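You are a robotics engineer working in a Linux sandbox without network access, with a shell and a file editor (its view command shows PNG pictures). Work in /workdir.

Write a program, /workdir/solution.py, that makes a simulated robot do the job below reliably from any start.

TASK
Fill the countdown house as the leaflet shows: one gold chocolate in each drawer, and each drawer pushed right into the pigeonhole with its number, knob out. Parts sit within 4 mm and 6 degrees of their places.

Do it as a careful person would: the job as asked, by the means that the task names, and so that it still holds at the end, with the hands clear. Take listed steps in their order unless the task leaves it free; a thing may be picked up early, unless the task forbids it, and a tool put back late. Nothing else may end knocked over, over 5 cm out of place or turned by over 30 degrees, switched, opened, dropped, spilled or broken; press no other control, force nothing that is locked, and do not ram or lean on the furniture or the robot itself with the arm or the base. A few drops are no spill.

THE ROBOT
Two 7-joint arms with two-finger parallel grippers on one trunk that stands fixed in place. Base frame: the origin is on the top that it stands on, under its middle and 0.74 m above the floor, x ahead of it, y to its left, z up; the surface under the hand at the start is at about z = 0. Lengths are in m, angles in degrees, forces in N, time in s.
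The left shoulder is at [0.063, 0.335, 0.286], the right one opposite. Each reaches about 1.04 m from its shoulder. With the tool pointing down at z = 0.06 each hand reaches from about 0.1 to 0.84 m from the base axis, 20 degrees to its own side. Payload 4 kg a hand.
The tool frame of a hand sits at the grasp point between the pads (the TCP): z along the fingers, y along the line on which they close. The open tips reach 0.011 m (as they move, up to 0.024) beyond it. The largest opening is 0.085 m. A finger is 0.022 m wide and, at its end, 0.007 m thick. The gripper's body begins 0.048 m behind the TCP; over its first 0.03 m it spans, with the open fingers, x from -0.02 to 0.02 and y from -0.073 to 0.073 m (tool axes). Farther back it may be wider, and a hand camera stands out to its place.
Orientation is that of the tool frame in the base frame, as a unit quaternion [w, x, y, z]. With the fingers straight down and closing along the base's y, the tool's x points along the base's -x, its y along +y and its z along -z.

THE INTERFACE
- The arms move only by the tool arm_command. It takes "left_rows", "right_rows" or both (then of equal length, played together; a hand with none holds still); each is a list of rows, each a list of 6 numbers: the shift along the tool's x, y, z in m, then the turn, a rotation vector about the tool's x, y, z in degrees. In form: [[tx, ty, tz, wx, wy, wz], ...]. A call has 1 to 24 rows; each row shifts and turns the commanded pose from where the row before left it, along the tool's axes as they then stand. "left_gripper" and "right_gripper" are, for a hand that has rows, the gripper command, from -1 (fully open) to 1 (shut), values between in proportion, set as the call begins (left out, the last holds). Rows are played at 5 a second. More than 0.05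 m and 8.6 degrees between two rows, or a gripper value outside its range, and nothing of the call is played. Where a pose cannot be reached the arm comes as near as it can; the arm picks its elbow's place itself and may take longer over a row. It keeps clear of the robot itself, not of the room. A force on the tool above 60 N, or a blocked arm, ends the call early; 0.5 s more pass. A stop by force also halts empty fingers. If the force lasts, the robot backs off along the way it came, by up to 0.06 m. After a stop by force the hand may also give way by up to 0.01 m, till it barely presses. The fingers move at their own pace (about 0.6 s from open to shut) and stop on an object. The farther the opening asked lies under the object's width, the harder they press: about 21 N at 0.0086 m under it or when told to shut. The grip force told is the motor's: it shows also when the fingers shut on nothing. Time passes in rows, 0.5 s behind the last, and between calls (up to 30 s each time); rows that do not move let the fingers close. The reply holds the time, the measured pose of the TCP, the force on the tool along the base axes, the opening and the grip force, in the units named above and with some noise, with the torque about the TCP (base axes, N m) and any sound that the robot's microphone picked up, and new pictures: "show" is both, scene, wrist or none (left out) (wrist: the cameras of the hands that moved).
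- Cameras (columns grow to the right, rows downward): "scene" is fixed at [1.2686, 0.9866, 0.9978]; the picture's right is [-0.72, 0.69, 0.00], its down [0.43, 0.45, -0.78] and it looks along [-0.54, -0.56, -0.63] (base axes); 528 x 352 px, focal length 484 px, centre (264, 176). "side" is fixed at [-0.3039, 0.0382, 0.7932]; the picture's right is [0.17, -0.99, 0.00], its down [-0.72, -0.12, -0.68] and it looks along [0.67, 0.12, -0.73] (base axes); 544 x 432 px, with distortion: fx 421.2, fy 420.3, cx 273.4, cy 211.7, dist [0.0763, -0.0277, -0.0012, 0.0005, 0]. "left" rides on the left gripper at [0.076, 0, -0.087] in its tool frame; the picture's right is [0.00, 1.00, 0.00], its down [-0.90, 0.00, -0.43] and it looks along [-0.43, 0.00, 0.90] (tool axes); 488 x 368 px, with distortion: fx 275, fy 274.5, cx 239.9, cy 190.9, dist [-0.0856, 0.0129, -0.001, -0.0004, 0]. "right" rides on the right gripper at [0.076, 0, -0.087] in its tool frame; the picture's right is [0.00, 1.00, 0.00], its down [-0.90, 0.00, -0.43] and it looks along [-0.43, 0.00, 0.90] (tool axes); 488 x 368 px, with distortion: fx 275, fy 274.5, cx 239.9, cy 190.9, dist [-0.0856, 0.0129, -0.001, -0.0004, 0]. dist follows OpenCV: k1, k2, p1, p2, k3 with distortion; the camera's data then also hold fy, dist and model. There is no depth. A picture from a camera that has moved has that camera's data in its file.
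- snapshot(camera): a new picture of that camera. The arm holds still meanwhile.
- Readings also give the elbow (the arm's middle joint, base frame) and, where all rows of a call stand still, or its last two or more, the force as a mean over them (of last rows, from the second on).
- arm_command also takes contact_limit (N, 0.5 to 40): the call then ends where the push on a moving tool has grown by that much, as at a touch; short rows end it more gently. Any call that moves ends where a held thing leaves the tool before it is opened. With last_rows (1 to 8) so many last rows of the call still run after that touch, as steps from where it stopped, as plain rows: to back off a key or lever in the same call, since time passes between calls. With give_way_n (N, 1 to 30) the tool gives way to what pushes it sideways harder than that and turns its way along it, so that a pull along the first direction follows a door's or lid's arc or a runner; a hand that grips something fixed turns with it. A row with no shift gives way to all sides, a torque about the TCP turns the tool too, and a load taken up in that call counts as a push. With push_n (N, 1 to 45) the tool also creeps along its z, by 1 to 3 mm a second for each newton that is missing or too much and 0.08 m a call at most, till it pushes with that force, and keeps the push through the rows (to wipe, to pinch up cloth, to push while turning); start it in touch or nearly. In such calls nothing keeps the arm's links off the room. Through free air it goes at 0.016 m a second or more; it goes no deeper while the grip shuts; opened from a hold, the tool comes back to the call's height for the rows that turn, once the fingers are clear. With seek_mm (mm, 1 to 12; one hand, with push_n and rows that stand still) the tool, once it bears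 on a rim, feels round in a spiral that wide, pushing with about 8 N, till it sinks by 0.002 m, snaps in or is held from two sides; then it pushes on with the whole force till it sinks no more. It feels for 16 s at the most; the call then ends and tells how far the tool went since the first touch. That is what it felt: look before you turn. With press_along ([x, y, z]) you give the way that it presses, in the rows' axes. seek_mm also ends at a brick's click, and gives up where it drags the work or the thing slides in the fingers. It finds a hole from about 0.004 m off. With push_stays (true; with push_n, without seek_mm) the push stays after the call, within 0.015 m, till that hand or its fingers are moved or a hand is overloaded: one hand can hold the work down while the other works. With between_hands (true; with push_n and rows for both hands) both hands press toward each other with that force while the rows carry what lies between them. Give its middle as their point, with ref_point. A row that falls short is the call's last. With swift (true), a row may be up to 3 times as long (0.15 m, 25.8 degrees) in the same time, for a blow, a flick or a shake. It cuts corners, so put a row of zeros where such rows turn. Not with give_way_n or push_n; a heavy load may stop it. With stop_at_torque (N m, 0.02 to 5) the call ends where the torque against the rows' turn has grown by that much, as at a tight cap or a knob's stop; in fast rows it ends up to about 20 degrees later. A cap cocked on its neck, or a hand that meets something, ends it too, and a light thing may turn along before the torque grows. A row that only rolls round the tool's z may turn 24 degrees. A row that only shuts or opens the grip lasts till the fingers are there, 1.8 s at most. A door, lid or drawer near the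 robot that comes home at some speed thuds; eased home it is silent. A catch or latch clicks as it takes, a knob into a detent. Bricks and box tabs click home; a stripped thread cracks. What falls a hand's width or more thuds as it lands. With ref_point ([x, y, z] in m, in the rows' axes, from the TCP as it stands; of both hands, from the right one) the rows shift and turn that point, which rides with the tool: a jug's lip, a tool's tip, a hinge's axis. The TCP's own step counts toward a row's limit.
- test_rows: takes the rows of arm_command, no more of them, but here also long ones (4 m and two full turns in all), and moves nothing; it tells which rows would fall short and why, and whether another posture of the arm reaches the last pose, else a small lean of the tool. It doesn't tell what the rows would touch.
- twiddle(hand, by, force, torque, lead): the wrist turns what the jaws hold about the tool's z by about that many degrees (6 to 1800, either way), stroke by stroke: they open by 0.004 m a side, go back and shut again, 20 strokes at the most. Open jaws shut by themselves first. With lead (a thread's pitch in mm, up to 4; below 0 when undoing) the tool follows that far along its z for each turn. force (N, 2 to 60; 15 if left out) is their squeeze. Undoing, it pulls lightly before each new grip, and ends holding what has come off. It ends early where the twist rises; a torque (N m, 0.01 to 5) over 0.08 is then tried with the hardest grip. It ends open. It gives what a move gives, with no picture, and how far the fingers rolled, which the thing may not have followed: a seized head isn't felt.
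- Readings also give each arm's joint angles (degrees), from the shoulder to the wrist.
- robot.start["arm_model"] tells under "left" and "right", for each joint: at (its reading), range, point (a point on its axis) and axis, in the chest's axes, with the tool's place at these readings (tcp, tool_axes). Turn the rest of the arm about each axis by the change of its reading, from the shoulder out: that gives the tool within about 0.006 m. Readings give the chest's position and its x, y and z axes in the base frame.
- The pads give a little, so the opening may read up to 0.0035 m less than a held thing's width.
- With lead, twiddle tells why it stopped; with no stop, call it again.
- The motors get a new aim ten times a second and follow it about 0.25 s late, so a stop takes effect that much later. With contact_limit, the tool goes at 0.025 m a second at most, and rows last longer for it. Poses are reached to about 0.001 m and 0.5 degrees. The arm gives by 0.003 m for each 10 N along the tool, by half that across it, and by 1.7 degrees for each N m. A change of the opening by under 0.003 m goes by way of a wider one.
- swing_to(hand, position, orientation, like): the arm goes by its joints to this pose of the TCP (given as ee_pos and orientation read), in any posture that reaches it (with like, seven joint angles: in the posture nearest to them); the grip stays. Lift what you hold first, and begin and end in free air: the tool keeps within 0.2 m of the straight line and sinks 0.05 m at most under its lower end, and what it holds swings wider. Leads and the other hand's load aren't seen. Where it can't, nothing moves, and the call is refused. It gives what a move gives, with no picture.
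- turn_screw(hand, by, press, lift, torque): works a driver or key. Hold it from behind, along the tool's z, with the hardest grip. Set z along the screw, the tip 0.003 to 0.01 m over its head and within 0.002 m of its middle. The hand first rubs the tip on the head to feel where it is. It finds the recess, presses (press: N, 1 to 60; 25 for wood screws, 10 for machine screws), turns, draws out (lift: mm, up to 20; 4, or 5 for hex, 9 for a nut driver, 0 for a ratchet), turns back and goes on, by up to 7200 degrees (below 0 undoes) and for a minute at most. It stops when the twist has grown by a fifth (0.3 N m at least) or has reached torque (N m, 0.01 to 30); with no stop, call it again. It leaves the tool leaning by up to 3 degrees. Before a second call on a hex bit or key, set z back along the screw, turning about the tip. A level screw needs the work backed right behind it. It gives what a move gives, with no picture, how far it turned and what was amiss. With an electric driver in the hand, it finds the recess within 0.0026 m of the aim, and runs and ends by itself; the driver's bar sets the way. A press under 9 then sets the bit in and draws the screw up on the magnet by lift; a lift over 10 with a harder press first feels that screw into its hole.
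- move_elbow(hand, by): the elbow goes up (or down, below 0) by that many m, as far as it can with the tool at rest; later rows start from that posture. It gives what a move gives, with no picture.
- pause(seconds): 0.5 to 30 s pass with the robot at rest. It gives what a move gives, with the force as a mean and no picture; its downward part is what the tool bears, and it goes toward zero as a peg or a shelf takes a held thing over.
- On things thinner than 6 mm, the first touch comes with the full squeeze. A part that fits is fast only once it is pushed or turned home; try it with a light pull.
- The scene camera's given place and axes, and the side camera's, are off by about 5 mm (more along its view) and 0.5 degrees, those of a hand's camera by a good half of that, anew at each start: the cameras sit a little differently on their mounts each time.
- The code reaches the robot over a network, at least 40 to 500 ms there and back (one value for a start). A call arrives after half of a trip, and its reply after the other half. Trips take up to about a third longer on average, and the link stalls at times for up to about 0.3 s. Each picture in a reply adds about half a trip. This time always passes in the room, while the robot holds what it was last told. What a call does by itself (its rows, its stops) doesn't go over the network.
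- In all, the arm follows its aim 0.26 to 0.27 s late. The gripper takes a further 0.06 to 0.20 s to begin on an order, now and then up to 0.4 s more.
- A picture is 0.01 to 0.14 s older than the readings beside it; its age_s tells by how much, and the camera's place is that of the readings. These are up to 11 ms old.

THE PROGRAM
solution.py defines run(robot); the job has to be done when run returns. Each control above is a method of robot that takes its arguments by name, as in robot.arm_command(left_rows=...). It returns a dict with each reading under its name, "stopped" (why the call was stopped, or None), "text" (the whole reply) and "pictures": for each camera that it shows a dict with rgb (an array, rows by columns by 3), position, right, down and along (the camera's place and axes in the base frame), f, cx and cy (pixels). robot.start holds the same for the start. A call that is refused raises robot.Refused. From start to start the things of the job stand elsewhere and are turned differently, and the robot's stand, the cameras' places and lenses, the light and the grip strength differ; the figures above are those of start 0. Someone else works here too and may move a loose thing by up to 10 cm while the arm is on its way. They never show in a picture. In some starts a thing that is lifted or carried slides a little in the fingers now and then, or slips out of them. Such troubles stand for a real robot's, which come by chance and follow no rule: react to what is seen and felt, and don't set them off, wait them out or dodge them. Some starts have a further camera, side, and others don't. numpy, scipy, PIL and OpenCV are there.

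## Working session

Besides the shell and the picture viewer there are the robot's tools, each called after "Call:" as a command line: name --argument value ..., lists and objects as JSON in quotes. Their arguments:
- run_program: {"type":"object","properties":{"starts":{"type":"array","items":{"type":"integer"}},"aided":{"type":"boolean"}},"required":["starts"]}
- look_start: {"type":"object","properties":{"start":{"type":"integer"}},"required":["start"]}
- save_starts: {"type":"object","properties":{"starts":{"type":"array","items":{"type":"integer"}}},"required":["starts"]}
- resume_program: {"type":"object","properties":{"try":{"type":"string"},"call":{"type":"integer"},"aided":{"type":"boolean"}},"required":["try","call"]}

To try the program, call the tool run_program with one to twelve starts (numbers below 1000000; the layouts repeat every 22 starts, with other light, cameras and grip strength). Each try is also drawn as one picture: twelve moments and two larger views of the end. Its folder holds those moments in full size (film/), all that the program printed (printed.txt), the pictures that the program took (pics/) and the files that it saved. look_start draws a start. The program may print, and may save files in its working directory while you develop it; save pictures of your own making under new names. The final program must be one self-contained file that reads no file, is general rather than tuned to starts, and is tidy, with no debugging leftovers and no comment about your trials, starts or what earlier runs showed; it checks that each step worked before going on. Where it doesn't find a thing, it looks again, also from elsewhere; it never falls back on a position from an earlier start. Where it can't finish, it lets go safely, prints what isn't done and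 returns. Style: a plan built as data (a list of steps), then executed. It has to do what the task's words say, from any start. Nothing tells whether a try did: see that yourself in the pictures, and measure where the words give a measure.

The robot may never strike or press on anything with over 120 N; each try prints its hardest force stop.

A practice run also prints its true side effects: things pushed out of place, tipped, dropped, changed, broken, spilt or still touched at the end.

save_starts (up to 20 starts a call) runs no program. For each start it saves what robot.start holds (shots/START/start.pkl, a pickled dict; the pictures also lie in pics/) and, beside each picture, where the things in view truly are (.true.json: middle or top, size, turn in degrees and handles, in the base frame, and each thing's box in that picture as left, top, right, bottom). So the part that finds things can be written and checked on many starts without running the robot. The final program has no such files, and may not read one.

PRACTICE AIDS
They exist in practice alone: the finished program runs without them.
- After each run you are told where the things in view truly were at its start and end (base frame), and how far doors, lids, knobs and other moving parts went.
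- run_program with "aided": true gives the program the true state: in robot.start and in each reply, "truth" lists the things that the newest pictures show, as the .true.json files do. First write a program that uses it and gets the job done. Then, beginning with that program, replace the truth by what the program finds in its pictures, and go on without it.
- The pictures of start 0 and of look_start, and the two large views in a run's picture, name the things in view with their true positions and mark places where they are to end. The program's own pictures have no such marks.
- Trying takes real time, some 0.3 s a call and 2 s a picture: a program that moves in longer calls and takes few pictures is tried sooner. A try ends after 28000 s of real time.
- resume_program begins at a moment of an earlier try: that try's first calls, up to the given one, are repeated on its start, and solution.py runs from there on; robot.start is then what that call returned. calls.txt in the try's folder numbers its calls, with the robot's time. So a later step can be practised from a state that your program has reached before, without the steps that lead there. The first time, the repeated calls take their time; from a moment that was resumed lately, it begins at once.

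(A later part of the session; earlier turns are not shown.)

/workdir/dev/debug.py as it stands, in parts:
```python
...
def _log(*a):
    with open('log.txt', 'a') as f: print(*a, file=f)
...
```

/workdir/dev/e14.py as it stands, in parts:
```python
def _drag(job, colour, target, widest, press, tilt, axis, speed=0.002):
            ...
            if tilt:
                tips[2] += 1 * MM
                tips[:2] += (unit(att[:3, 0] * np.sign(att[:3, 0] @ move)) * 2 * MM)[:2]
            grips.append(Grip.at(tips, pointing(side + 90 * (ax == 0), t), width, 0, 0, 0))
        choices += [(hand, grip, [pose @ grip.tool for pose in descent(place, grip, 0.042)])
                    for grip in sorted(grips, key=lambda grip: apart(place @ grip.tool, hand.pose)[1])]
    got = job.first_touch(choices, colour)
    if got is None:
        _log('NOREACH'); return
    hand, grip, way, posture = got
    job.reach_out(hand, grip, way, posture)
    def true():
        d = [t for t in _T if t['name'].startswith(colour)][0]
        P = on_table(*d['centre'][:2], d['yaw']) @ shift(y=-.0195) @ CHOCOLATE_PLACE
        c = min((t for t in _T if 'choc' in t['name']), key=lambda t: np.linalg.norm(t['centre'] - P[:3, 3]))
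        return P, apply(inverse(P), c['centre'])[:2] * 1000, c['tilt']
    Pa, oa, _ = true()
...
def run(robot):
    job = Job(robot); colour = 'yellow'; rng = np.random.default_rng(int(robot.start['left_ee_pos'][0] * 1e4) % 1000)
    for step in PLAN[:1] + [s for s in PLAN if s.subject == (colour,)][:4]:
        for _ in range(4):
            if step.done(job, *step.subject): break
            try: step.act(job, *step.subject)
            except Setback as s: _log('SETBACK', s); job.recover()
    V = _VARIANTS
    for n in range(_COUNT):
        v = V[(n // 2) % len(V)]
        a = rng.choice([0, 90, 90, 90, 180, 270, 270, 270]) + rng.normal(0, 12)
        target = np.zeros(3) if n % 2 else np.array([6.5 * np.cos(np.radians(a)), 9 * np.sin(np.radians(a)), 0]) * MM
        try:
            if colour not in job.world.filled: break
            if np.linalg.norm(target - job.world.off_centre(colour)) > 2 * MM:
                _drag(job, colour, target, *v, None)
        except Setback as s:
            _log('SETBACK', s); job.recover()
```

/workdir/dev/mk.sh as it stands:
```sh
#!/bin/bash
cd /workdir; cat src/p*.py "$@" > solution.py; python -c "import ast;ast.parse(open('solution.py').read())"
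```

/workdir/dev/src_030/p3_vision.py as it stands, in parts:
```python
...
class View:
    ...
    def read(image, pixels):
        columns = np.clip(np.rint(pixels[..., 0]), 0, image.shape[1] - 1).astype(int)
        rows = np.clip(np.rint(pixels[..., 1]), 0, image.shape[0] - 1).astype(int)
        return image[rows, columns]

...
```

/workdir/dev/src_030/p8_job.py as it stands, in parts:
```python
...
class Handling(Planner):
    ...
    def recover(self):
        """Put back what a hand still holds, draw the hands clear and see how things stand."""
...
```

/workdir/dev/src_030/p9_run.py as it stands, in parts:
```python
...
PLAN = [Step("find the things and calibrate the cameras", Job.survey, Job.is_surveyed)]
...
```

View /workdir/dev/a.png

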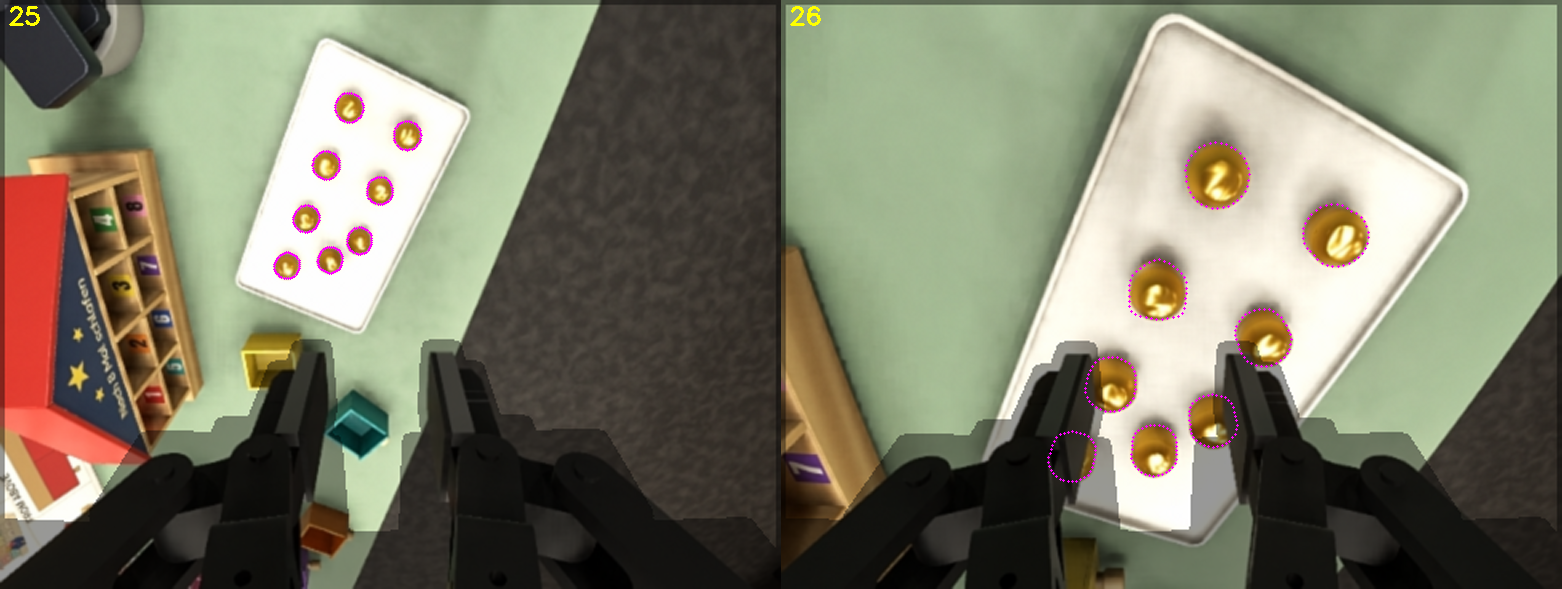

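```bash
cd /workdir; python - <<'E'
s=open('dev/e14.py').read()
a=s.index("    for step in PLAN[:1]");b=s.index("    V = _VARIANTS")
s=s[:a]+'''    for _ in range(20):
        todo = [s for s in PLAN[:1] + [s for s in PLAN if s.subject == (colour,)][:4] if not s.done(job, *s.subject)]
        if not todo: break
        try: todo[0].act(job, *todo[0].subject)
        except Setback as s: _log('SETBACK', s); job.recover()
'''+s[b:]
s=s.replace("colour = 'yellow'","colour = _COLOUR").replace("_log('NOREACH'); return","_log('NOREACH'); return")
open('dev/e14.py','w').write(s)
E
cat > dev/e15.py <<'E'
_VARIANTS = [(0.018, 3, 0), (0.018, 1, 0), (0.013, 3, 0), (0.013, 1, 0), (0.013, 1, 14), (0.013, 2, 14)]
_COUNT = 48
_COLOUR = 'yellow'
E
dev/mk.sh dev/debug.py dev/e14.py dev/e15.py
```

```text
(no output)
```

Call:
run_program --starts '[323,316]' --aided true

```text
start 323: the program ran to its end; ended at 621 s after 255 calls; force stops 0; side effects: none; picture: runs/033_start323/film.png
truly, at the start (base frame, m): countdown house middle [0.212, -0.129, 0.109], turned 152.0 degrees; red little drawer middle [0.591, -0.312, 0.021], turned 127.0 degrees; gold chocolate middle [0.321, 0.062, 0.015], turned 127.0 degrees; orange little drawer middle [0.63, -0.142, 0.021], turned 123.0 degrees; gold chocolate middle [0.289, 0.105, 0.015], turned 167.0 degrees; yellow little drawer middle [0.459, -0.164, 0.021], turned 111.0 degrees; gold chocolate middle [0.257, 0.148, 0.015], turned -153.0 degrees; green little drawer middle [0.717, -0.409, 0.021], turned 123.0 degrees; gold chocolate middle [0.224, 0.192, 0.015], turned -113.0 degrees; teal little drawer middle [0.489, -0.005, 0.021], turned 109.0 degrees; gold chocolate middle [0.276, 0.028, 0.015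], turned -73.0 degrees; blue little drawer middle [0.496, -0.262, 0.021], turned 111.0 degrees; gold chocolate middle [0.244, 0.072, 0.015], turned -33.0 degrees; purple little drawer middle [0.679, -0.232, 0.021], turned 150.0 degrees; gold chocolate middle [0.212, 0.115, 0.015], turned 7.0 degrees; pink little drawer middle [0.65, -0.361, 0.021], turned 139.0 degrees
truly, at the end (base frame, m): countdown house middle [0.212, -0.129, 0.109], turned 152.0 degrees; red little drawer middle [0.591, -0.312, 0.021], turned 127.0 degrees; gold chocolate middle [0.363, -0.04, 0.015], turned 127.0 degrees; orange little drawer middle [0.63, -0.142, 0.021], turned 123.0 degrees; gold chocolate middle [0.289, 0.105, 0.015], turned 167.0 degrees; yellow little drawer middle [0.367, -0.033, 0.021], turned 153.0 degrees; gold chocolate middle [0.257, 0.148, 0.015], turned -153.0 degrees; green little drawer middle [0.717, -0.409, 0.021], turned 123.0 degrees; gold chocolate middle [0.224, 0.192, 0.015], turned -113.0 degrees; teal little drawer middle [0.489, -0.005, 0.021], turned 109.0 degrees; gold chocolate middle [0.276, 0.028, 0.015], turned -73.0 degrees; blue little drawer middle [0.496, -0.262, 0.021], turned 111.0 degrees; gold chocolate middle [0.244, 0.072, 0.015], turned -33.0 degrees; purple little drawer middle [0.679, -0.232, 0.021], turned 150.0 degrees; gold chocolate middle [0.212, 0.115, 0.015], turned 7.0 degrees; pink little drawer middle [0.65, -0.361, 0.021], turned 139.0 degrees

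start 316: the program ran to its end; ended at 1155 s after 443 calls; force stops 0; side effects: none; picture: runs/033_start316/film.png
truly, at the start (base frame, m): countdown house middle [0.25, -0.147, 0.109], turned 144.0 degrees; red little drawer middle [0.596, -0.301, 0.021], turned 169.0 degrees; gold chocolate middle [0.301, 0.081, 0.015], turned 124.0 degrees; orange little drawer middle [0.636, -0.14, 0.021], turned 141.0 degrees; gold chocolate middle [0.271, 0.126, 0.015], turned 164.0 degrees; yellow little drawer middle [0.479, -0.04, 0.021], turned 124.0 degrees; gold chocolate middle [0.241, 0.171, 0.015], turned -156.0 degrees; green little drawer middle [0.728, -0.261, 0.021], turned 130.0 degrees; gold chocolate middle [0.211, 0.216, 0.015], turned -116.0 degrees; teal little drawer middle [0.412, -0.115, 0.021], turned 143.0 degrees; gold chocolate middle [0.254, 0.05, 0.015], turned -76.0 degrees; blue little drawer middle [0.484, -0.227, 0.021], turned 130.0 degrees; gold chocolate middle [0.225, 0.095, 0.015], turned -36.0 degrees; purple little drawer middle [0.672, -0.207, 0.021], turned 137.0 degrees; gold chocolate middle [0.195, 0.14, 0.015], turned 4.0 degrees; pink little drawer middle [0.685, -0.411, 0.021], turned 103.0 degrees
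truly, at the end (base frame, m): countdown house middle [0.25, -0.147, 0.109], turned 144.0 degrees; red little drawer middle [0.596, -0.301, 0.021], turned 169.0 degrees; gold chocolate middle [0.361, -0.022, 0.015], turned 121.0 degrees; orange little drawer middle [0.636, -0.14, 0.021], turned 141.0 degrees; gold chocolate middle [0.271, 0.126, 0.015], turned 164.0 degrees; yellow little drawer middle [0.359, -0.004, 0.021], turned -177.0 degrees; gold chocolate middle [0.241, 0.171, 0.015], turned -156.0 degrees; green little drawer middle [0.728, -0.261, 0.021], turned 130.0 degrees; gold chocolate middle [0.211, 0.216, 0.015], turned -116.0 degrees; teal little drawer middle [0.412, -0.115, 0.021], turned 143.0 degrees; gold chocolate middle [0.254, 0.05, 0.015], turned -76.0 degrees; blue little drawer middle [0.484, -0.227, 0.021], turned 130.0 degrees; gold chocolate middle [0.225, 0.095, 0.015], turned -36.0 degrees; purple little drawer middle [0.672, -0.207, 0.021], turned 137.0 degrees; gold chocolate middle [0.195, 0.14, 0.015], turned 4.0 degrees; pink little drawer middle [0.685, -0.411, 0.021], turned 103.0 degrees
```

```bash
cd /workdir; for d in runs/033*; do echo $d; grep -c NOREACH $d/log.txt; grep "^DRAG\|^SETB" $d/log.txt | sed 's/^DRAG \(w[0-9]*\)\/\([0-9.]*\) \(P[0-9.]*\) \(t[0-9]*\)/\1 \3 \4 \2/; s/ tilt 0//' | sort -s -k1,3 | cut -c1-150; done
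```

```text
runs/033_start316
7
w13 P1.0 t0 13.0 axis y high 0.4 from [ 2.2 -0. ] want [4.9 1.4] hand [6.  1.5 0.3] got [2. 2.] drawer [0. 0.]
w13 P1.0 t0 13.0 axis y high 1.1 from [4.2 1.9] want [-4. -2.] hand [-5.  -2.2  0.1] got [-2.1 -3. ] drawer [0. 0.]
w13 P1.0 t0 12.7 axis x high 1.4 from [-0.9 -1. ] want [-0.8 -7.1] hand [-0.4 -8.4 -0.9] got [ 1. -2.] drawer [0. 0.]
w13 P1.0 t0 13.0 axis y high 1.3 from [ 0.1 -3. ] want [0. 3.] hand [ 0.3  3.6 -0.5] got [0.1 3. ] drawer [0. 0.]
w13 P1.0 t0 13.0 axis x high 1.1 from [ 0.2 -0. ] want [1.1 8.9] hand [ 1.3 10.  -0.4] got [2.1 3. ] drawer [ 1. -0.]
w13 P1.0 t0 13.0 axis y high 1.3 from [2.2 3. ] want [-1.5 -3. ] hand [-1.6 -4.1  0. ] got [-1.1 -4. ] drawer [0. 0.]
w13 P1.0 t0 13.0 axis x high 0.6 from [ 0.5 -0. ] want [-0.  8.] hand [-0.   9.3  0.1] got [0.2 4. ] drawer [0. 0.]
w13 P1.0 t0 13.0 axis y high 1.0 from [0.7 4. ] want [-1. -4.] hand [-1.1 -5.4 -0.2] got [-0.3 -5. ] drawer [0. 0.]
w13 P1.0 t14 13.0 axis y high 0.0 from [ 2.1 -1. ] want [-8.5  1.1] hand [-9.4  1.3  0.6] got [-8.   1.1] drawer [0. 0.]
w13 P1.0 t14 13.0 axis y high 1.8 from [-5.8  0.1] want [ 6.5 -1. ] hand [ 7.4 -1.6  0.7] got [ 5.  -2.1] drawer [0. 0.]
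w13 P1.0 t14 13.0 axis x high 0.0 from [ 0.2 -0. ] want [0.2 9.5] hand [ 0.3 10.5  0.4] got [0.2 9. ] drawer [0. 0.]
w13 P1.0 t14 13.0 axis x high 0.3 from [ 1.1 -1. ] want [-2.1  9.9] hand [-2.3 11.4  0.6] got [-0.8  9. ] drawer [0. 0.]
w13 P2.0 t14 13.0 axis x high 0.0 from [-0.9 -2. ] want [ 2.  10.9] hand [ 1.6 11.6  0. ] got [ 1.2 11. ] drawer [0. 0.]
w13 P2.0 t14 7.2 axis y high 0.5 from [0.3 8. ] want [ 6.9 -9.2] hand [ 7.9 -9.4  0.4] got [ 6.9 -8.1] drawer [0. 0.]
w13 P2.0 t14 13.0 axis y high 1.2 from [ 7.2 -0.1] want [-7. -0.] hand [-8.5  0.4 -0.3] got [-6.   0.1] drawer [0. 0.]
w13 P2.0 t14 13.0 axis x high 0.8 from [ 0.4 -1. ] want [-1.1  9.9] hand [-0.3 10.8 -0.6] got [-1.5 10.1] drawer [0. 0.]
w13 P3.0 t0 13.0 axis y high 1.1 from [2.2 1. ] want [ 4.3 -3.2] hand [ 5.6 -2.9 -0.7] got [ 2.9 -4.1] drawer [0. 0.]
w13 P3.0 t0 13.0 axis y high 1.0 from [ 5.1 -3.1] want [-5.  3.] hand [-6.2  3.2 -0.9] got [-2.9  3.1] drawer [0. 0.]
w13 P3.0 t0 13.0 axis y high 1.3 from [0.2 1. ] want [-6.5 -0.8] hand [-7.4 -1.  -1.2] got [-2. -2.] drawer [0. 0.]
w13 P3.0 t0 13.0 axis y high 1.7 from [-1.9 -1. ] want [2. 1.] hand [ 2.9  1.9 -1.7] got [ 1. -0.] drawer [0. 0.]
w13 P3.0 t0 13.0 axis x high 0.7 from [0. 0.] want [ 1.6 -8.7] hand [ 1.7 -9.9 -0.3] got [ 2.1 -3. ] drawer [-0.2 -0. ]
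w13 P3.0 t0 13.0 axis y high 1.0 from [ 2.1 -3. ] want [-2.  3.] hand [-2.4  4.1 -0.6] got [-1.9  3. ] drawer [0. 0.]
w13 P3.0 t0 13.0 axis x high 0.9 from [ 1.4 -1.1] want [-0.3 -7.8] hand [-0.6 -8.3 -0.5] got [-0.2 -4. ] drawer [0. 0.]
w13 P3.0 t0 13.0 axis y high 0.6 from [ 1.2 -5.1] want [-1.  4.] hand [-1.2  4.7 -0.1] got [-0.7  5. ] drawer [0. 0.]
w18 P1.0 t0 18.0 axis y high -0.7 from [0.8 0. ] want [ 5.2 -3.5] hand [ 6.1 -4.   0.3] got [ 3.  -1.9] drawer [ 0. -2.]
w18 P1.0 t0 17.9 axis y high -0.3 from [ 3.9 -1.9] want [-4.7  2.7] hand [-6.1  3.3 -0.5] got [-1.7  2.9] drawer [-1.3 -2. ]
w18 P1.0 t0 14.4 axis x high 0.9 from [-0.8  2. ] want [  0.4 -11.5] hand [  1.  -11.5  -0.3] got [-0.1 -6. ] drawer [0. 0.]
w18 P1.0 t0 16.5 axis y high 0.4 from [-0.9 -4. ] want [0.3 3.3] hand [-0.9  4.2 -0.2] got [1.1 5. ] drawer [-1. -1.]
w18 P1.0 t0 12.2 axis x high 0.9 from [ 0. -2.] want [ 2.1 10. ] hand [ 2.2 11.1 -0.3] got [1. 3.] drawer [0. 0.]
w18 P1.0 t0 18.0 axis y high -0.3 from [1. 1.] want [-2. -1.] hand [-2.4 -1.4  0.2] got [-1. -1.] drawer [0. 0.]
w18 P1.0 t0 18.0 axis y high -0.6 from [0.5 1. ] want [ 6.  -0.4] hand [ 6.6 -0.3  0.5] got [ 4.9 -2.3] drawer [0. 0.]
w18 P1.0 t0 18.0 axis y high -0.2 from [ 5.4 -1.3] want [-5.  1.] hand [-6.2  1.1  0. ] got [-4.   0.2] drawer [-0.1 -1. ]
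w18 P3.0 t0 14.2 axis x high 1.1 from [1.8 1. ] want [-2.1 -8.9] hand [-2.3 -9.2 -1.4] got [-1.9 -5. ] drawer [-1. -1.]
w18 P3.0 t0 14.4 axis x high 1.3 from [-0.1 -4. ] want [1. 5.] hand [ 1.3  6.2 -1.5] got [0.9 4. ] drawer [1. 1.]
w18 P3.0 t0 14.4 axis x high 0.7 from [0.3 9. ] want [-1.  -9.5] hand [ -1.8 -10.1  -0.7] got [-1.1 -7. ] drawer [0. 0.]
w18 P3.0 t0 15.8 axis x high -0.2 from [0.3 9. ] want [  0.3 -18.5] hand [ -1.1 -19.4  -0.4] got [ -0.3 -11. ] drawer [ 1.1 -1. ]
w18 P3.0 t0 13.6 axis x high 1.3 from [ 1.2 -0. ] want [ 0.7 -8.5] hand [ 0.7 -9.2 -0.6] got [ 0.1 -3. ] drawer [ 1.8 -0. ]
w18 P3.0 t0 17.2 axis y high 0.2 from [ 1.2 -3. ] want [-2.  3.] hand [-2.6  3.7 -0.8] got [-0.7  4. ] drawer [-1.2 -2. ]
runs/033_start323
16
w13 P1.0 t0 13.0 axis y high 0.8 from [ 1.3 -0.5] want [-7.2 -1.7] hand [-8.4 -2.8 -0.2] got [-3.1 -2.7] drawer [0. 0.]
w13 P1.0 t0 13.0 axis y high 1.2 from [-1.8 -3.2] want [1. 4.] hand [1.3 4.1 0. ] got [0.9 2.7] drawer [0. 0.]
w13 P1.0 t14 13.0 axis x high 1.1 from [-1.  -0.5] want [-0.1 10. ] hand [-0.4 10.3  0.1] got [-0.8  7.6] drawer [-1.2  0.4]
w13 P1.0 t14 13.0 axis y high 1.1 from [ 1.1 -0.5] want [-7.4  2.2] hand [-7.8  3.2  0.6] got [-6.8  2.1] drawer [0. 0.]
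w13 P1.0 t14 13.0 axis y high 0.8 from [-5.6  1.6] want [ 6. -2.] hand [ 7.2 -2.4  0.5] got [ 5. -3.] drawer [0. 0.]
w13 P1.0 t14 13.0 axis y high 1.7 from [1.3 1.7] want [-7.9 -2.8] hand [-8.7 -3.4  0.9] got [-6.2 -3.2] drawer [0. 0.]
w13 P1.0 t14 13.0 axis y high 1.0 from [-5.  -1.4] want [5. 2.] hand [ 6.3  1.7 -0.1] got [4.5 0. ] drawer [0. 0.]
w13 P1.0 t14 13.0 axis y high 0.7 from [-0.5 -1.4] want [6.5 0.4] hand [7.6 0.7 0.1] got [5.4 0.5] drawer [0. 0.]
w13 P1.0 t14 13.0 axis y high 1.8 from [ 4.9 -0.9] want [-5.  1.] hand [-6.7  1.5 -0.1] got [-3.1 -0.5] drawer [0. 0.]
w13 P2.0 t14 9.2 axis y high 0.5 from [-1.7  7.1] want [ 8.4 -8.6] hand [10.1 -8.7  0.5] got [ 8.7 -7.8] drawer [0. 0.]
w13 P2.0 t14 13.0 axis y high 1.0 from [ 7.  -0.8] want [-7.   0.5] hand [-8.7  0.8  0.1] got [-7.2  0.7] drawer [0. 0.]
w13 P2.0 t14 13.0 axis y high 1.0 from [-0.6 -1.4] want [-5.3 -1.5] hand [-6.3 -1.8  0.1] got [-6.2 -1.1] drawer [0. 0.]
w13 P2.0 t14 13.0 axis y high 1.4 from [-6.9 -2.5] want [8. 3.] hand [ 9.   3.3 -1. ] got [6.7 2.4] drawer [0. 0.]
w13 P2.0 t14 13.0 axis y high 1.6 from [ 1.7 -1.4] want [-2.  2.] hand [-2.4  2.3 -0.6] got [-1.3  0.4] drawer [0. 0.]
w18 P1.0 t0 18.0 axis y high -0.2 from [-0.2 -0.1] want [ 6.4 -1.8] hand [ 7.6 -2.4  0.5] got [ 3.6 -2.6] drawer [ 0.5 -0.9]
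w18 P1.0 t0 17.2 axis y high -0.2 from [ 3.4 -2.7] want [-4.  3.] hand [-4.2  3.5 -0.1] got [-2.2  4.4] drawer [-0.6 -1.4]
w18 P3.0 t0 18.0 axis y high 0.0 from [-0.2 -0.1] want [7.3 2.4] hand [ 7.8  1.9 -0.5] got [6.7 2.4] drawer [0. 0.]
w18 P3.0 t0 18.0 axis y high -0.1 from [6.4 2.3] want [-6.5 -2. ] hand [-6.9 -2.4 -0.3] got [-5.3 -2.8] drawer [0. 0.]
```

```bash
cd /workdir && ls && ls dev | head -100 && wc -l src/*.py && diff -r src dev/src_030 && echo same
```

```text
dev
pics
runs
shots
solution.py
src
start0
a.png
b.png
c.png
clean.sh
clean_030.py
contents.pkl
core.py
core0.py
cr.py
cv.py
debug.py
dims.py
dims2.py
e1.py
e10.py
e11.py
e12.py
e13.py
e14.py
e15.py
e2.py
e3.py
e4.py
e5.py
e6.py
e7.py
e8.py
e9.py
ed.py
end.py
exam.pkl
fin.py
lg.py
lib0.py
m1.py
m10.py
m11.py
m12.py
m13.py
m14.py
m15.py
m16.py
m17.py
m18.py
m19.py
m2.py
m20.py
m21.py
m22.py
m23.py
m24.py
m3.py
m4.py
m5.py
m6.py
m7.py
m8.py
m9.py
mk.sh
mont.py
mounts.pkl
o1.txt
o2.txt
off.py
pm.py
rect.py
rp.py
sh2.py
show.py
src_013
src_018
src_020
src_022
src_023
src_026
src_030
src_m10
t1.py
t10.py
t11.py
t12.py
t13.py
t14.py
t15.py
t16.py
t17.py
t18.py
t19.py
t2.py
t20.py
t21.py
t22.py
t23.py
t24.py
t25.py
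t26.py
t27.py
t28.py
t29.py
t3.py
   197 src/p1_geometry.py
   220 src/p2_things.py
   543 src/p3_vision.py
   204 src/p4_world.py
   237 src/p5_arms.py
   157 src/p6_station.py
   411 src/p7_plans.py
   509 src/p8_job.py
    64 src/p9_run.py
  2542 total
same
```

```bash
cd /workdir && cat src/p7_plans.py
```

```text
# ---------------------------------------------------------------- carrying things

@dataclass
class Grip:
    """A hold on a thing: the tool's pose in the thing's frame, and the opening there."""

    tool: np.ndarray
    width: float
    play: float             # how much wider the fingers come
    squeeze: float          # how much narrower they are told to shut
    slack: float            # how much wider they draw back
    cost: float = 0.0

    @classmethod
    def at(cls, tips, attitude, width, *rest):
        return cls(shift(*tips) @ attitude @ shift(z=-fingertip(width)), width, *rest)

    def approach(self, pose):
        """The tool's poses on its way to a thing: to look, close by, and round it."""
        grasp = pose @ self.tool
        hover = grasp @ shift(z=-0.062)
        return [raised(hover, max(0, 0.092 - hover[2, 3])), grasp @ shift(z=-0.028), grasp]


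@dataclass
class Carry:
    """How a hand takes a thing to a goal. `ending` leads from a pose for a look to that goal."""

    hand: Hand
    name: str
    grip: Grip
    ending: list
    height: float = 0.0
    aside: tuple = (0, 0, 0)        # how it is drawn away from what it stands against
    detour: tuple = (0, 0, 0)
    posture: np.ndarray = None
    start: np.ndarray = None

    def way(self, start):
        lifted, lead = shift(*self.aside) @ raised(start, self.height), self.ending[0]
        over = raised(lead, self.height - shape_of(self.name).lowest(lead))
        return [lifted, shift(*self.detour) @ blend(lifted, over, 0.5), over, lead]

    @property
    def kind(self):
        return self.name, self.hand.side, tuple(self.grip.tool.round(1).flat)


# Heights of a carry, and detours away from the house's front.
CARRY_WAYS = [(0.02, 0), (0.02, 0.06), (0.02, -0.05), (0.02, 0.12), (0.036, 0), (0.036, 0.07),
              (0.056, 0), (0.056, 0.08), (0.056, -0.06), (0.056, 0.16), (0.1, 0), (0.1, 0.16),
              (0.16, 0), (0.28, 0)]
# Holds on the knob for sliding a drawer in: the camera's side, the hand's tilt, its roll round the
# knob, and how many millimetres the drawer still stands out where the hand would meet the house.
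SLIDES = [(90, tilt, roll, out) for roll in (0, 12, -12, 20, -20)
          for tilt, out in ((55, 0), (47, 0), (41, 12), (35, 20))]
STRAINED_SLIDES = [(270, -25, 0, 10), (270, -20, 0, 20), (270, -17, 0, 26)]
TIPPING = 22                # millimetres out of its pigeonhole from which a drawer may droop
# How far the hand leans, away from its camera and toward it, when it sets a tipped thing down.
RIGHTING_TILTS = [(-25, 55), (-15, 40), (0, 15)]
TOPPLING = 40               # the tilt from which a thing surely falls back upright
FILL_TILTS = (0, 14, -14, 26, -26)
PATIENCE = 200              # seconds of computing for one plan
PROBE = 12 * MM             # the opening that tells by touch whether a chocolate is upright
PROUD = 2.1 * MM            # how much higher the fingers then stop on a tipped one
RELEASE = 13.5 * MM         # how high above a drawer's floor the fingertips let a chocolate go


def at_knob(azimuth, tilt, roll, reach, sink):
    """Fingertips whose foremost edge is so far before the drawer and lowest edge so far under the knob's axis."""
    slant, axis = np.radians(abs(tilt)), shift(z=15 * MM) @ turn(y=roll)
    tips = np.array([0, -reach - 11 * np.cos(slant), 11 * np.sin(slant) - sink]) * MM
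    return apply(axis, tips), turn(y=roll) @ pointing(azimuth, tilt)


def knob_grip(azimuth, tilt, roll):
    tips, attitude = at_knob(azimuth, tilt, roll, 1, 10 - abs(roll) / 6)
    return Grip.at(tips, attitude, KNOB_WIDTH, (20 - abs(roll) / 2) * MM, 0.014, 0.008)


def knob_push(azimuth, tilt, roll):
    """Shut fingers with their leading edge on the end of the knob."""
    tips, attitude = at_knob(azimuth, tilt, roll, 18, 4 + 19 * np.sin(np.radians(abs(tilt))))
    return Grip.at(tips, attitude, 0.0, 0.0, 0.0, 0.0)


def drawer_grips():
    """Holds from above: across the drawer, along it, or on one of its walls."""
    holds = [((0, y, 20), 90, DRAWER_WIDTH, abs(y - 28) / 10) for y in (28, 18, 39)]
    holds += [((0, 28.5, 26), 0, DRAWER_LENGTH, 1.5), ((0, 55.5, 25), 0, 0.003, 5)]
    holds += [((x, 28.5, 25), 90, 0.003, 4) for x in (-23.5, 23.5)]
    for (tips, azimuth, width, cost), flip, tilt in itertools.product(
            holds, (0, 180), (0, 18, -18, 33, -33)):
        yield Grip.at(np.multiply(tips, MM), pointing(azimuth + flip, tilt), width, 0.011, 0.009,
                      0.008, cost + abs(tilt) / 15)


def chocolate_grip(attitude, tips=(0, 0, 7 * MM)):
    """A light hold: a firm one would crack the chocolate."""
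    return Grip.at(tips, attitude, 0.0227, 0.017, 0.0032, 0.0)


def dome_grip(offset, side, tilt, widest):
    """Fingertips astride a chocolate that lies so far from its place, in the frame of that place."""
    room = INSIDE - 14 * MM - np.abs(offset[:2])
    axis = room.argmax()
    width = np.clip(2 * room[axis], 0, widest)
    limits = INSIDE - 12 * MM
    limits[axis] -= 2 * MM + width / 2
    tips = np.r_[np.clip(offset[:2], -limits, limits), CHOCOLATE.height_at(width)]
    return Grip.at(tips, pointing(side + 90 * (axis == 0), tilt), width, 0, 0, 0)


def righting_grips(name):
    """Holds from all round on a tipped thing, each with the hand's azimuth and tilt that go with it."""
    every_way = range(-165, 181, 15)
    if name not in COLOURS:
        for azimuth, tilt, past in itertools.product((90, 270), every_way, (3 * MM, MM)):
            attitude = pointing(azimuth, tilt)
            yield chocolate_grip(attitude, UP * 7 * MM + attitude[:3, 2] * past), azimuth, tilt
        return
    holds = [(shift(*DRAWER.middle), 90, every_way, DRAWER_WIDTH),
             (shift(*DRAWER.middle), 0, every_way, DRAWER_LENGTH)]
    holds += [(nudge((0, 37, 18.5, 0, side, 0)), 90, range(-30, 61, 15), DRAWER_HEIGHT) for side in (90, -90)]
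    for frame, azimuth, tilts, width in holds:
        for flip, tilt in itertools.product((0, 180), tilts):
            tool = frame @ pointing(azimuth + flip, tilt) @ shift(z=-fingertip(width))
            grips = [Grip(tool @ shift(z=-short * MM), width, 0.013, 0.009, 0.013, short / 10)
                     for short in (2, 8, 13)]
            for grip in [grip for grip in grips
                         if fingers(width + 0.006).at(grip.tool).gap(DRAWER.blocks) > 0.002][:2]:
                yield grip, azimuth + flip, tilt


def descent(goal, grip, high):
    """The way down to a goal, from a pose where the camera sees it past the fingers."""
    back = -unit((goal @ grip.tool)[:3, 0] * (1, 1, 0)) * 0.055
    return [shift(*back) @ raised(goal, high), raised(goal, high), goal]


class Planner(Station):
    """Chooses hands, holds and ways, by trying them out on the models."""

    def __init__(self, robot):
        super().__init__(robot)
        self.strained, self.failures, self.deadline = False, Counter(), np.inf

    def planned(self, plan, trouble):
        """What `plan` gives with the plain holds and ample joint margins, or else with any."""
        for self.strained, *margins in zip((False, True), JOINT_MARGINS, LINK_MARGINS):
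            self.deadline = time.process_time() + PATIENCE / 2
            for hand in self.hands:
                hand.arm.margin, hand.arm.clearance = margins
            with suppress(TimeoutError):
                if (result := plan()) is not None:
                    return result
        raise Impasse(trouble)

    @staticmethod
    def serves(hand, pose, grip, room):
        """Whether a hand can hold a thing at this pose at all."""
        return (Leg([pose @ grip.tool], grip.width, room, 0.5 * MM).gap() >= 0
                and next(hand.arm.postures(pose @ grip.tool), None) is not None)

    def rehearse(self, carry, start=None):
        """The carry with a way and a posture that do for all of it, or None."""
        if time.process_time() > self.deadline:
            raise TimeoutError
        hand, grip, blocks = carry.hand, carry.grip, shape_of(carry.name).blocks
        start = self.world.poses[carry.name] if start is None else start
        room, load = self.room(hand, carry.name), blocks.at(inverse(grip.tool))
        if not all(self.serves(hand, pose, grip, room) for pose in (start, carry.ending[-1])):
            return None
        approach, retreat = grip.approach(start), grip.approach(carry.ending[-1])[::-1]
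        taking = [Leg([hand.arm.aloft(approach[0]), approach[0]], grip.width + grip.play, room, 0.008),
                  Leg(approach, grip.width + grip.play, room)]
        leaving = [Leg([pose @ grip.tool for pose in carry.ending], grip.width, room, 0),
                   Leg(retreat + [hand.arm.aloft(retreat[-1])], grip.width + grip.slack, room, 0)]
        if any(leg.gap() < 0 for leg in taking[::-1] + leaving):
            return None
        house, lying = self.world.poses["house"], blocks.at(start)
        against = lying.gap(SHAPES["house"].blocks.at(house)) < 0.008
        aside = against * 0.02 * unit((start - house)[:3, 3] * (1, 1, 0))
        for height, detour in CARRY_WAYS:
            carry = replace(carry, height=height, aside=aside, detour=-detour * house[:3, 1])
            beyond = shift(*-0.12 * house[:3, 1]) @ carry.way(start)[1]
            if detour > 0 and not self.strained and not self.world.over_table(beyond):
                continue
            way = [pose @ grip.tool for pose in carry.way(start)]
            moving = [Leg([approach[-1], way[0]], grip.width, room, min(lying.gap(room), 0.5 * MM) - MM, load),
                      Leg(way, grip.width, room + TABLE, 0.007, load)]
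            if all(leg.gap() >= 0 for leg in moving):
                carry.posture = self.posture_through(hand, taking + moving + leaving, room)
                return None if carry.posture is None else carry
        return None

    def first(self, carries, start=None):
        """The first of these carries that works near the table and hasn't kept failing, or else any."""
        others = []
        for carry in filter(None, (self.rehearse(carry, start) for carry in carries)):
            if carry.height <= 0.1 and self.failures[carry.kind] < 2:
                return carry
            others.append(carry)
        return min(others, key=lambda carry: self.failures[carry.kind], default=None)

    def busy_first(self):
        return sorted(self.hands, key=lambda hand: hand is not self.busy)

    def slides(self, colour):
        hole = self.world.hole(colour)
        return [Carry(hand, colour, knob_grip(azimuth, tilt, roll),
                      [in_hole(hole, 68, 3.5), in_hole(hole, out, 1.5)])
                for azimuth, tilt, roll, out in SLIDES + self.strained * STRAINED_SLIDES
                for hand in self.hands_for(hole[:3, 3])]

    def first_touch(self, choices, spared):
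        """The first (hand, hold, way) that works, with a posture if the hand has to swing there."""
        for hand, grip, way in choices:
            room = self.room(hand, spared)
            if (apart(hand.pose, way[0])[0] < 0.1
                    and Leg([hand.pose] + way, grip.width, room, -MM).gap() >= 0
                    and hand.arm.follow([hand.pose] + way, hand.posture, room)):
                return hand, grip, way, None
            leg = Leg([hand.arm.aloft(way[0])] + way, grip.width, room, -MM)
            if leg.gap() >= 0 and (posture := self.posture_through(hand, [leg], room)) is not None:
                return hand, grip, way, posture
        return None

    def plan_push(self, colour):
        hole, out = self.world.hole(colour), self.world.housed[colour]
        places = [in_hole(hole, out + 25, 25), in_hole(hole, out + 10, -5 * (out > TIPPING)), hole]
        grips = [knob_push(*hold) for *hold, _ in SLIDES + STRAINED_SLIDES]
        return self.first_touch(
            ((hand, grip, [place @ grip.tool for place in places]) for hand in self.busy_first()
             for grip in sorted(grips, key=lambda grip: apart(hole @ grip.tool, hand.pose)[1])), colour)

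    def plan_centring(self, colour):
        """Fingertips on the dome of a chocolate in its drawer, as far apart as the walls allow."""
        place, offset = self.world.poses[colour] @ CHOCOLATE_PLACE, self.world.off_centre(colour)
        widest, choices = PROBE if self.world.suspect(colour) else 0.018, []
        for tilt, hand in itertools.product(FILL_TILTS, self.busy_first()):
            grips = [dome_grip(offset, side, tilt, widest) for side in (0, 180)]
            choices += [(hand, grip, [pose @ grip.tool for pose in descent(place, grip, 0.042)])
                        for grip in sorted(grips, key=lambda grip: apart(place @ grip.tool, hand.pose)[1])]
        return self.first_touch(choices, colour)

    def plan_emptying(self, colour):
        """A way for the fingers into the middle of a drawer, out again, and down to a bare place."""
        place, choices = self.world.poses[colour] @ CHOCOLATE_PLACE, []
        for tilt, spot, hand, side in itertools.product(
                FILL_TILTS[:3], self.bare_places("chocolate", place[:3, 3]), self.busy_first(), (0, 180)):
            grip = replace(chocolate_grip(pointing(side, tilt), UP * 11 * MM), squeeze=0.0047)
            goal = shift(*spot - place[:3, 3]) @ place
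            way = descent(place, grip, 0.05) + [raised(place, 0.05), raised(goal, 0.053), goal]
            choices.append((hand, grip, [pose @ grip.tool for pose in way]))
        return self.first_touch(choices, colour)

    def plan_fill(self, colour, drawer):
        world, ways = self.world, []
        place, walls = shift(*(drawer @ CHOCOLATE_PLACE)[:3, 3]), DRAWER.blocks.at(drawer)
        with world.supposing(colour, drawer):
            for hand, tilt, side in itertools.product(self.hands, FILL_TILTS, (0, 180)):
                grip = chocolate_grip(pointing(yaw_of(drawer) + side, tilt))
                goal = next(goal for goal in (raised(place, RELEASE + up * MM) for up in range(-7, 40))
                            if fingers(grip.width).at(goal @ grip.tool).gap(walls) > 0.8 * MM)
                ending = descent(goal, grip, 0.054 - goal[2, 3])
                if self.serves(hand, ending[-1], grip, self.room(hand)):
                    ways.append((hand, tilt, yaw_of(drawer) + side, ending))

            def cost(choice):
                name, spin, (hand, tilt, _, _) = choice
                return (abs(tilt) / 4 + abs(spin) / 40 + 8 * apart(world.poses[name], drawer)[0]
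                        + 2 * (hand is not self.busy))

            choices = itertools.product(world.good_chocolates(), (0, 40, -40, 80, -80, 120, -120), ways)
            return self.first(Carry(hand, name, chocolate_grip(pointing(azimuth - spin, tilt)),
                                    [pose @ turn(z=spin) for pose in ending])
                              for name, spin, (hand, tilt, azimuth, ending) in sorted(choices, key=cost))

    def effort(self, colour, pose, slides):
        """How far and high things must be carried to fill a drawer that stands so and slide it in."""
        world, slide = self.world, self.first(slides, pose)
        if slide:
            effort = apart(pose, world.hole(colour))[0] + 3 * slide.height
        else:
            effort = 1.5 if self.strained and not world.centred(colour) else np.inf
        if effort == np.inf or world.centred(colour):
            return effort
        if colour in world.filled:
            with world.supposing(colour, pose):
                return effort + (self.plan_centring(colour) is None)
        fill = self.plan_fill(colour, pose)
        return effort + 3 * fill.height if fill else np.inf

    def spots(self, name):
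        """Bare places in front of the house, the handiest for a drawer first."""
        house, hole = self.world.poses["house"], pigeonhole(name) if name in COLOURS else np.eye(4)
        spots = itertools.product(np.arange(-0.3, 0.31, 0.03), np.arange(-0.17, -0.38, -0.02),
                                  (0, 35, -35, 70, -70))
        others = self.world.solids(name)
        for spot in sorted(spots, key=lambda spot: np.hypot(spot[0] - hole[0, 3], spot[1] + 0.2)
                           + abs(spot[2]) * MM):
            pose = house @ on_table(*spot)
            if (self.world.is_bare(grid(range(-35, 36, 10), range(-35, 76, 10), (0,), pose))
                    and DRAWER.blocks.at(pose).gap(others) > 0.025):
                yield pose

    def bare_places(self, name, near):
        """A few bare places, well apart, the nearest to a point first."""
        places = []
        for place in sorted((apply(spot, DRAWER.middle) * (1, 1, 0) for spot in self.spots(name)),
                            key=lambda place: np.linalg.norm(place - near)):
            if len(places) < 5 and all(np.linalg.norm(place - other) > 0.08 for other in places):
                places.append(place)
        return places

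    def plan_staging(self, colour, fetched):
        """A carry that takes a drawer to where the rest takes less effort; False if it may stay."""
        start = self.world.poses[colour]
        slides = [carry for carry in self.slides(colour) if all(
            self.serves(carry.hand, pose, carry.grip, self.room(carry.hand, colour))
            for pose in carry.ending)]
        effort = self.effort(colour, start, slides)
        if effort < (0.9 if fetched else 0.42):
            return False
        hole = self.world.hole(colour)
        goals = (pose for pose in itertools.islice(self.spots(colour), 200)
                 if apart(pose, hole)[0] < effort - 0.27 and self.effort(colour, pose, slides) < effort - 0.15)
        goal = None
        if effort < np.inf:
            self.deadline = min(self.deadline, time.process_time() + PATIENCE / 5)
        with suppress(TimeoutError):
            for goal in itertools.islice(goals, 4):
                if carry := self.plan_fetch(colour, goal):
                    return carry
        if effort < np.inf:
            return False
        if goal is not None:
            return self.plan_hop(colour, goal)
        return self.plan_freeing(self.hindrances(colour)) if self.strained else None

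    def hindrances(self, colour):
        """The chocolates that may be what keeps a drawer from being filled or slid in."""
        world = self.world
        places = world.poses[colour], in_hole(world.hole(colour), 60)
        return [name for name in world.chocolates() if colour not in world.filled
                or any(apart(world.poses[name], place)[0] < 0.13 for place in places)]

    def plan_freeing(self, names):
        """A carry that takes a chocolate, as it lies, out of a tight corner to a bare place."""
        places = [pose[:3, 3] for pose in itertools.islice(self.spots("chocolate"), 0, 120, 30)]

        def carries():
            for tilt, place, spin, name, azimuth, hand in itertools.product(
                    (0, 20, -20, 36, -36), places, (0, 70, -70), names, range(0, 360, 30), self.hands):
                start = self.world.poses[name]
                if np.linalg.norm(place - start[:3, 3]) > 0.05:
                    lying = CHOCOLATE.resting(inverse(levelled(start, CHOCOLATE.middle)) @ start)
                    goal = shift(*place) @ turn(z=spin) @ lying
                    grip = chocolate_grip(pointing(azimuth, tilt), UP * (7 + abs(tilt) / 12) * MM)
                    yield Carry(hand, name, replace(grip, tool=inverse(lying) @ grip.tool),
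                                [raised(goal, 0.02), goal])

        return self.first(carries())

    def plan_hop(self, colour, goal):
        """A carry that takes a drawer part of the way to a goal, for a new hold there."""
        start = self.world.poses[colour]
        nearer = [pose for pose in self.spots(colour) if apart(pose, goal)[0] < apart(start, goal)[0] - 0.1]
        nearer.sort(key=lambda pose: np.dot(apart(pose, start), (1, 0.002)))
        return next(filter(None, (self.plan_fetch(colour, pose) for pose in nearer[:24:3])), None)

    def plan_fetch(self, colour, goal):
        start, others = self.world.poses[colour], self.world.solids(colour)

        def cost(grip):
            gap = Leg(grip.approach(start)[1:], grip.width + grip.play, others).gap()
            return grip.cost + max(0, 0.005 - gap) / MM

        def ending(grip):
            low = descent(goal, grip, 0.02)
            return low if DRAWER.blocks.at(low).gap(others) > 0.01 else descent(goal, grip, 0.056)

        return self.first(Carry(hand, colour, grip, ending(grip))
                          for grip in sorted(drawer_grips(), key=cost)
                          for hand in self.hands_for(start[:3, 3]))

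    def plan_righting(self, name):
        """A carry that sets a tipped thing upright, or nearly so, or else where it has more room."""
        shape, start, others = shape_of(name), self.world.poses[name], self.world.solids(name)
        middle, choices = apply(start, shape.middle), []
        places, rooms = self.bare_places(name, middle), {hand: self.room(hand, name) for hand in self.hands}
        for (grip, azimuth, tilt), hand in itertools.product(righting_grips(name), self.hands):
            grasp = start @ grip.tool
            if tilt_of(-grasp[:3, 2]) > 60 or not self.serves(hand, start, grip, rooms[hand]):
                continue
            gap = Leg(grip.approach(start), grip.width + grip.play, rooms[hand]).gap()
            for lean in {np.clip(tilt, *limits) for limits in RIGHTING_TILTS} if gap >= 0 else ():
                rest = shape.resting(pointing(azimuth, lean) @ inverse(grip.tool))
                rest = raised(rest, max(0, 2 * MM - fingers(grip.width).at(rest @ grip.tool).corners()[..., 2].min()))
                left = tilt_of(rest[:3, 2])
                cost = (grip.cost + max(0, 0.004 - gap) / MM + left / 20 + 5 * (left > TOPPLING)
                        + (abs(lean) + tilt_of(-grasp[:3, 2])) / 40)
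                choices += [(cost + np.dot(apart(grasp, goal @ grip.tool), (6, 0.012)), hand, grip, goal)
                            for place in places for goal in all_round(place, shape.middle, 45, rest)]
        carry = self.first(Carry(hand, name, grip, [raised(goal, 0.02), goal])
                           for _, hand, grip, goal in sorted(choices, key=lambda choice: choice[0])
                           if shape.blocks.at(goal).gap(others) > 0.012)
        return carry if carry or name in COLOURS else self.plan_freeing([name])
```

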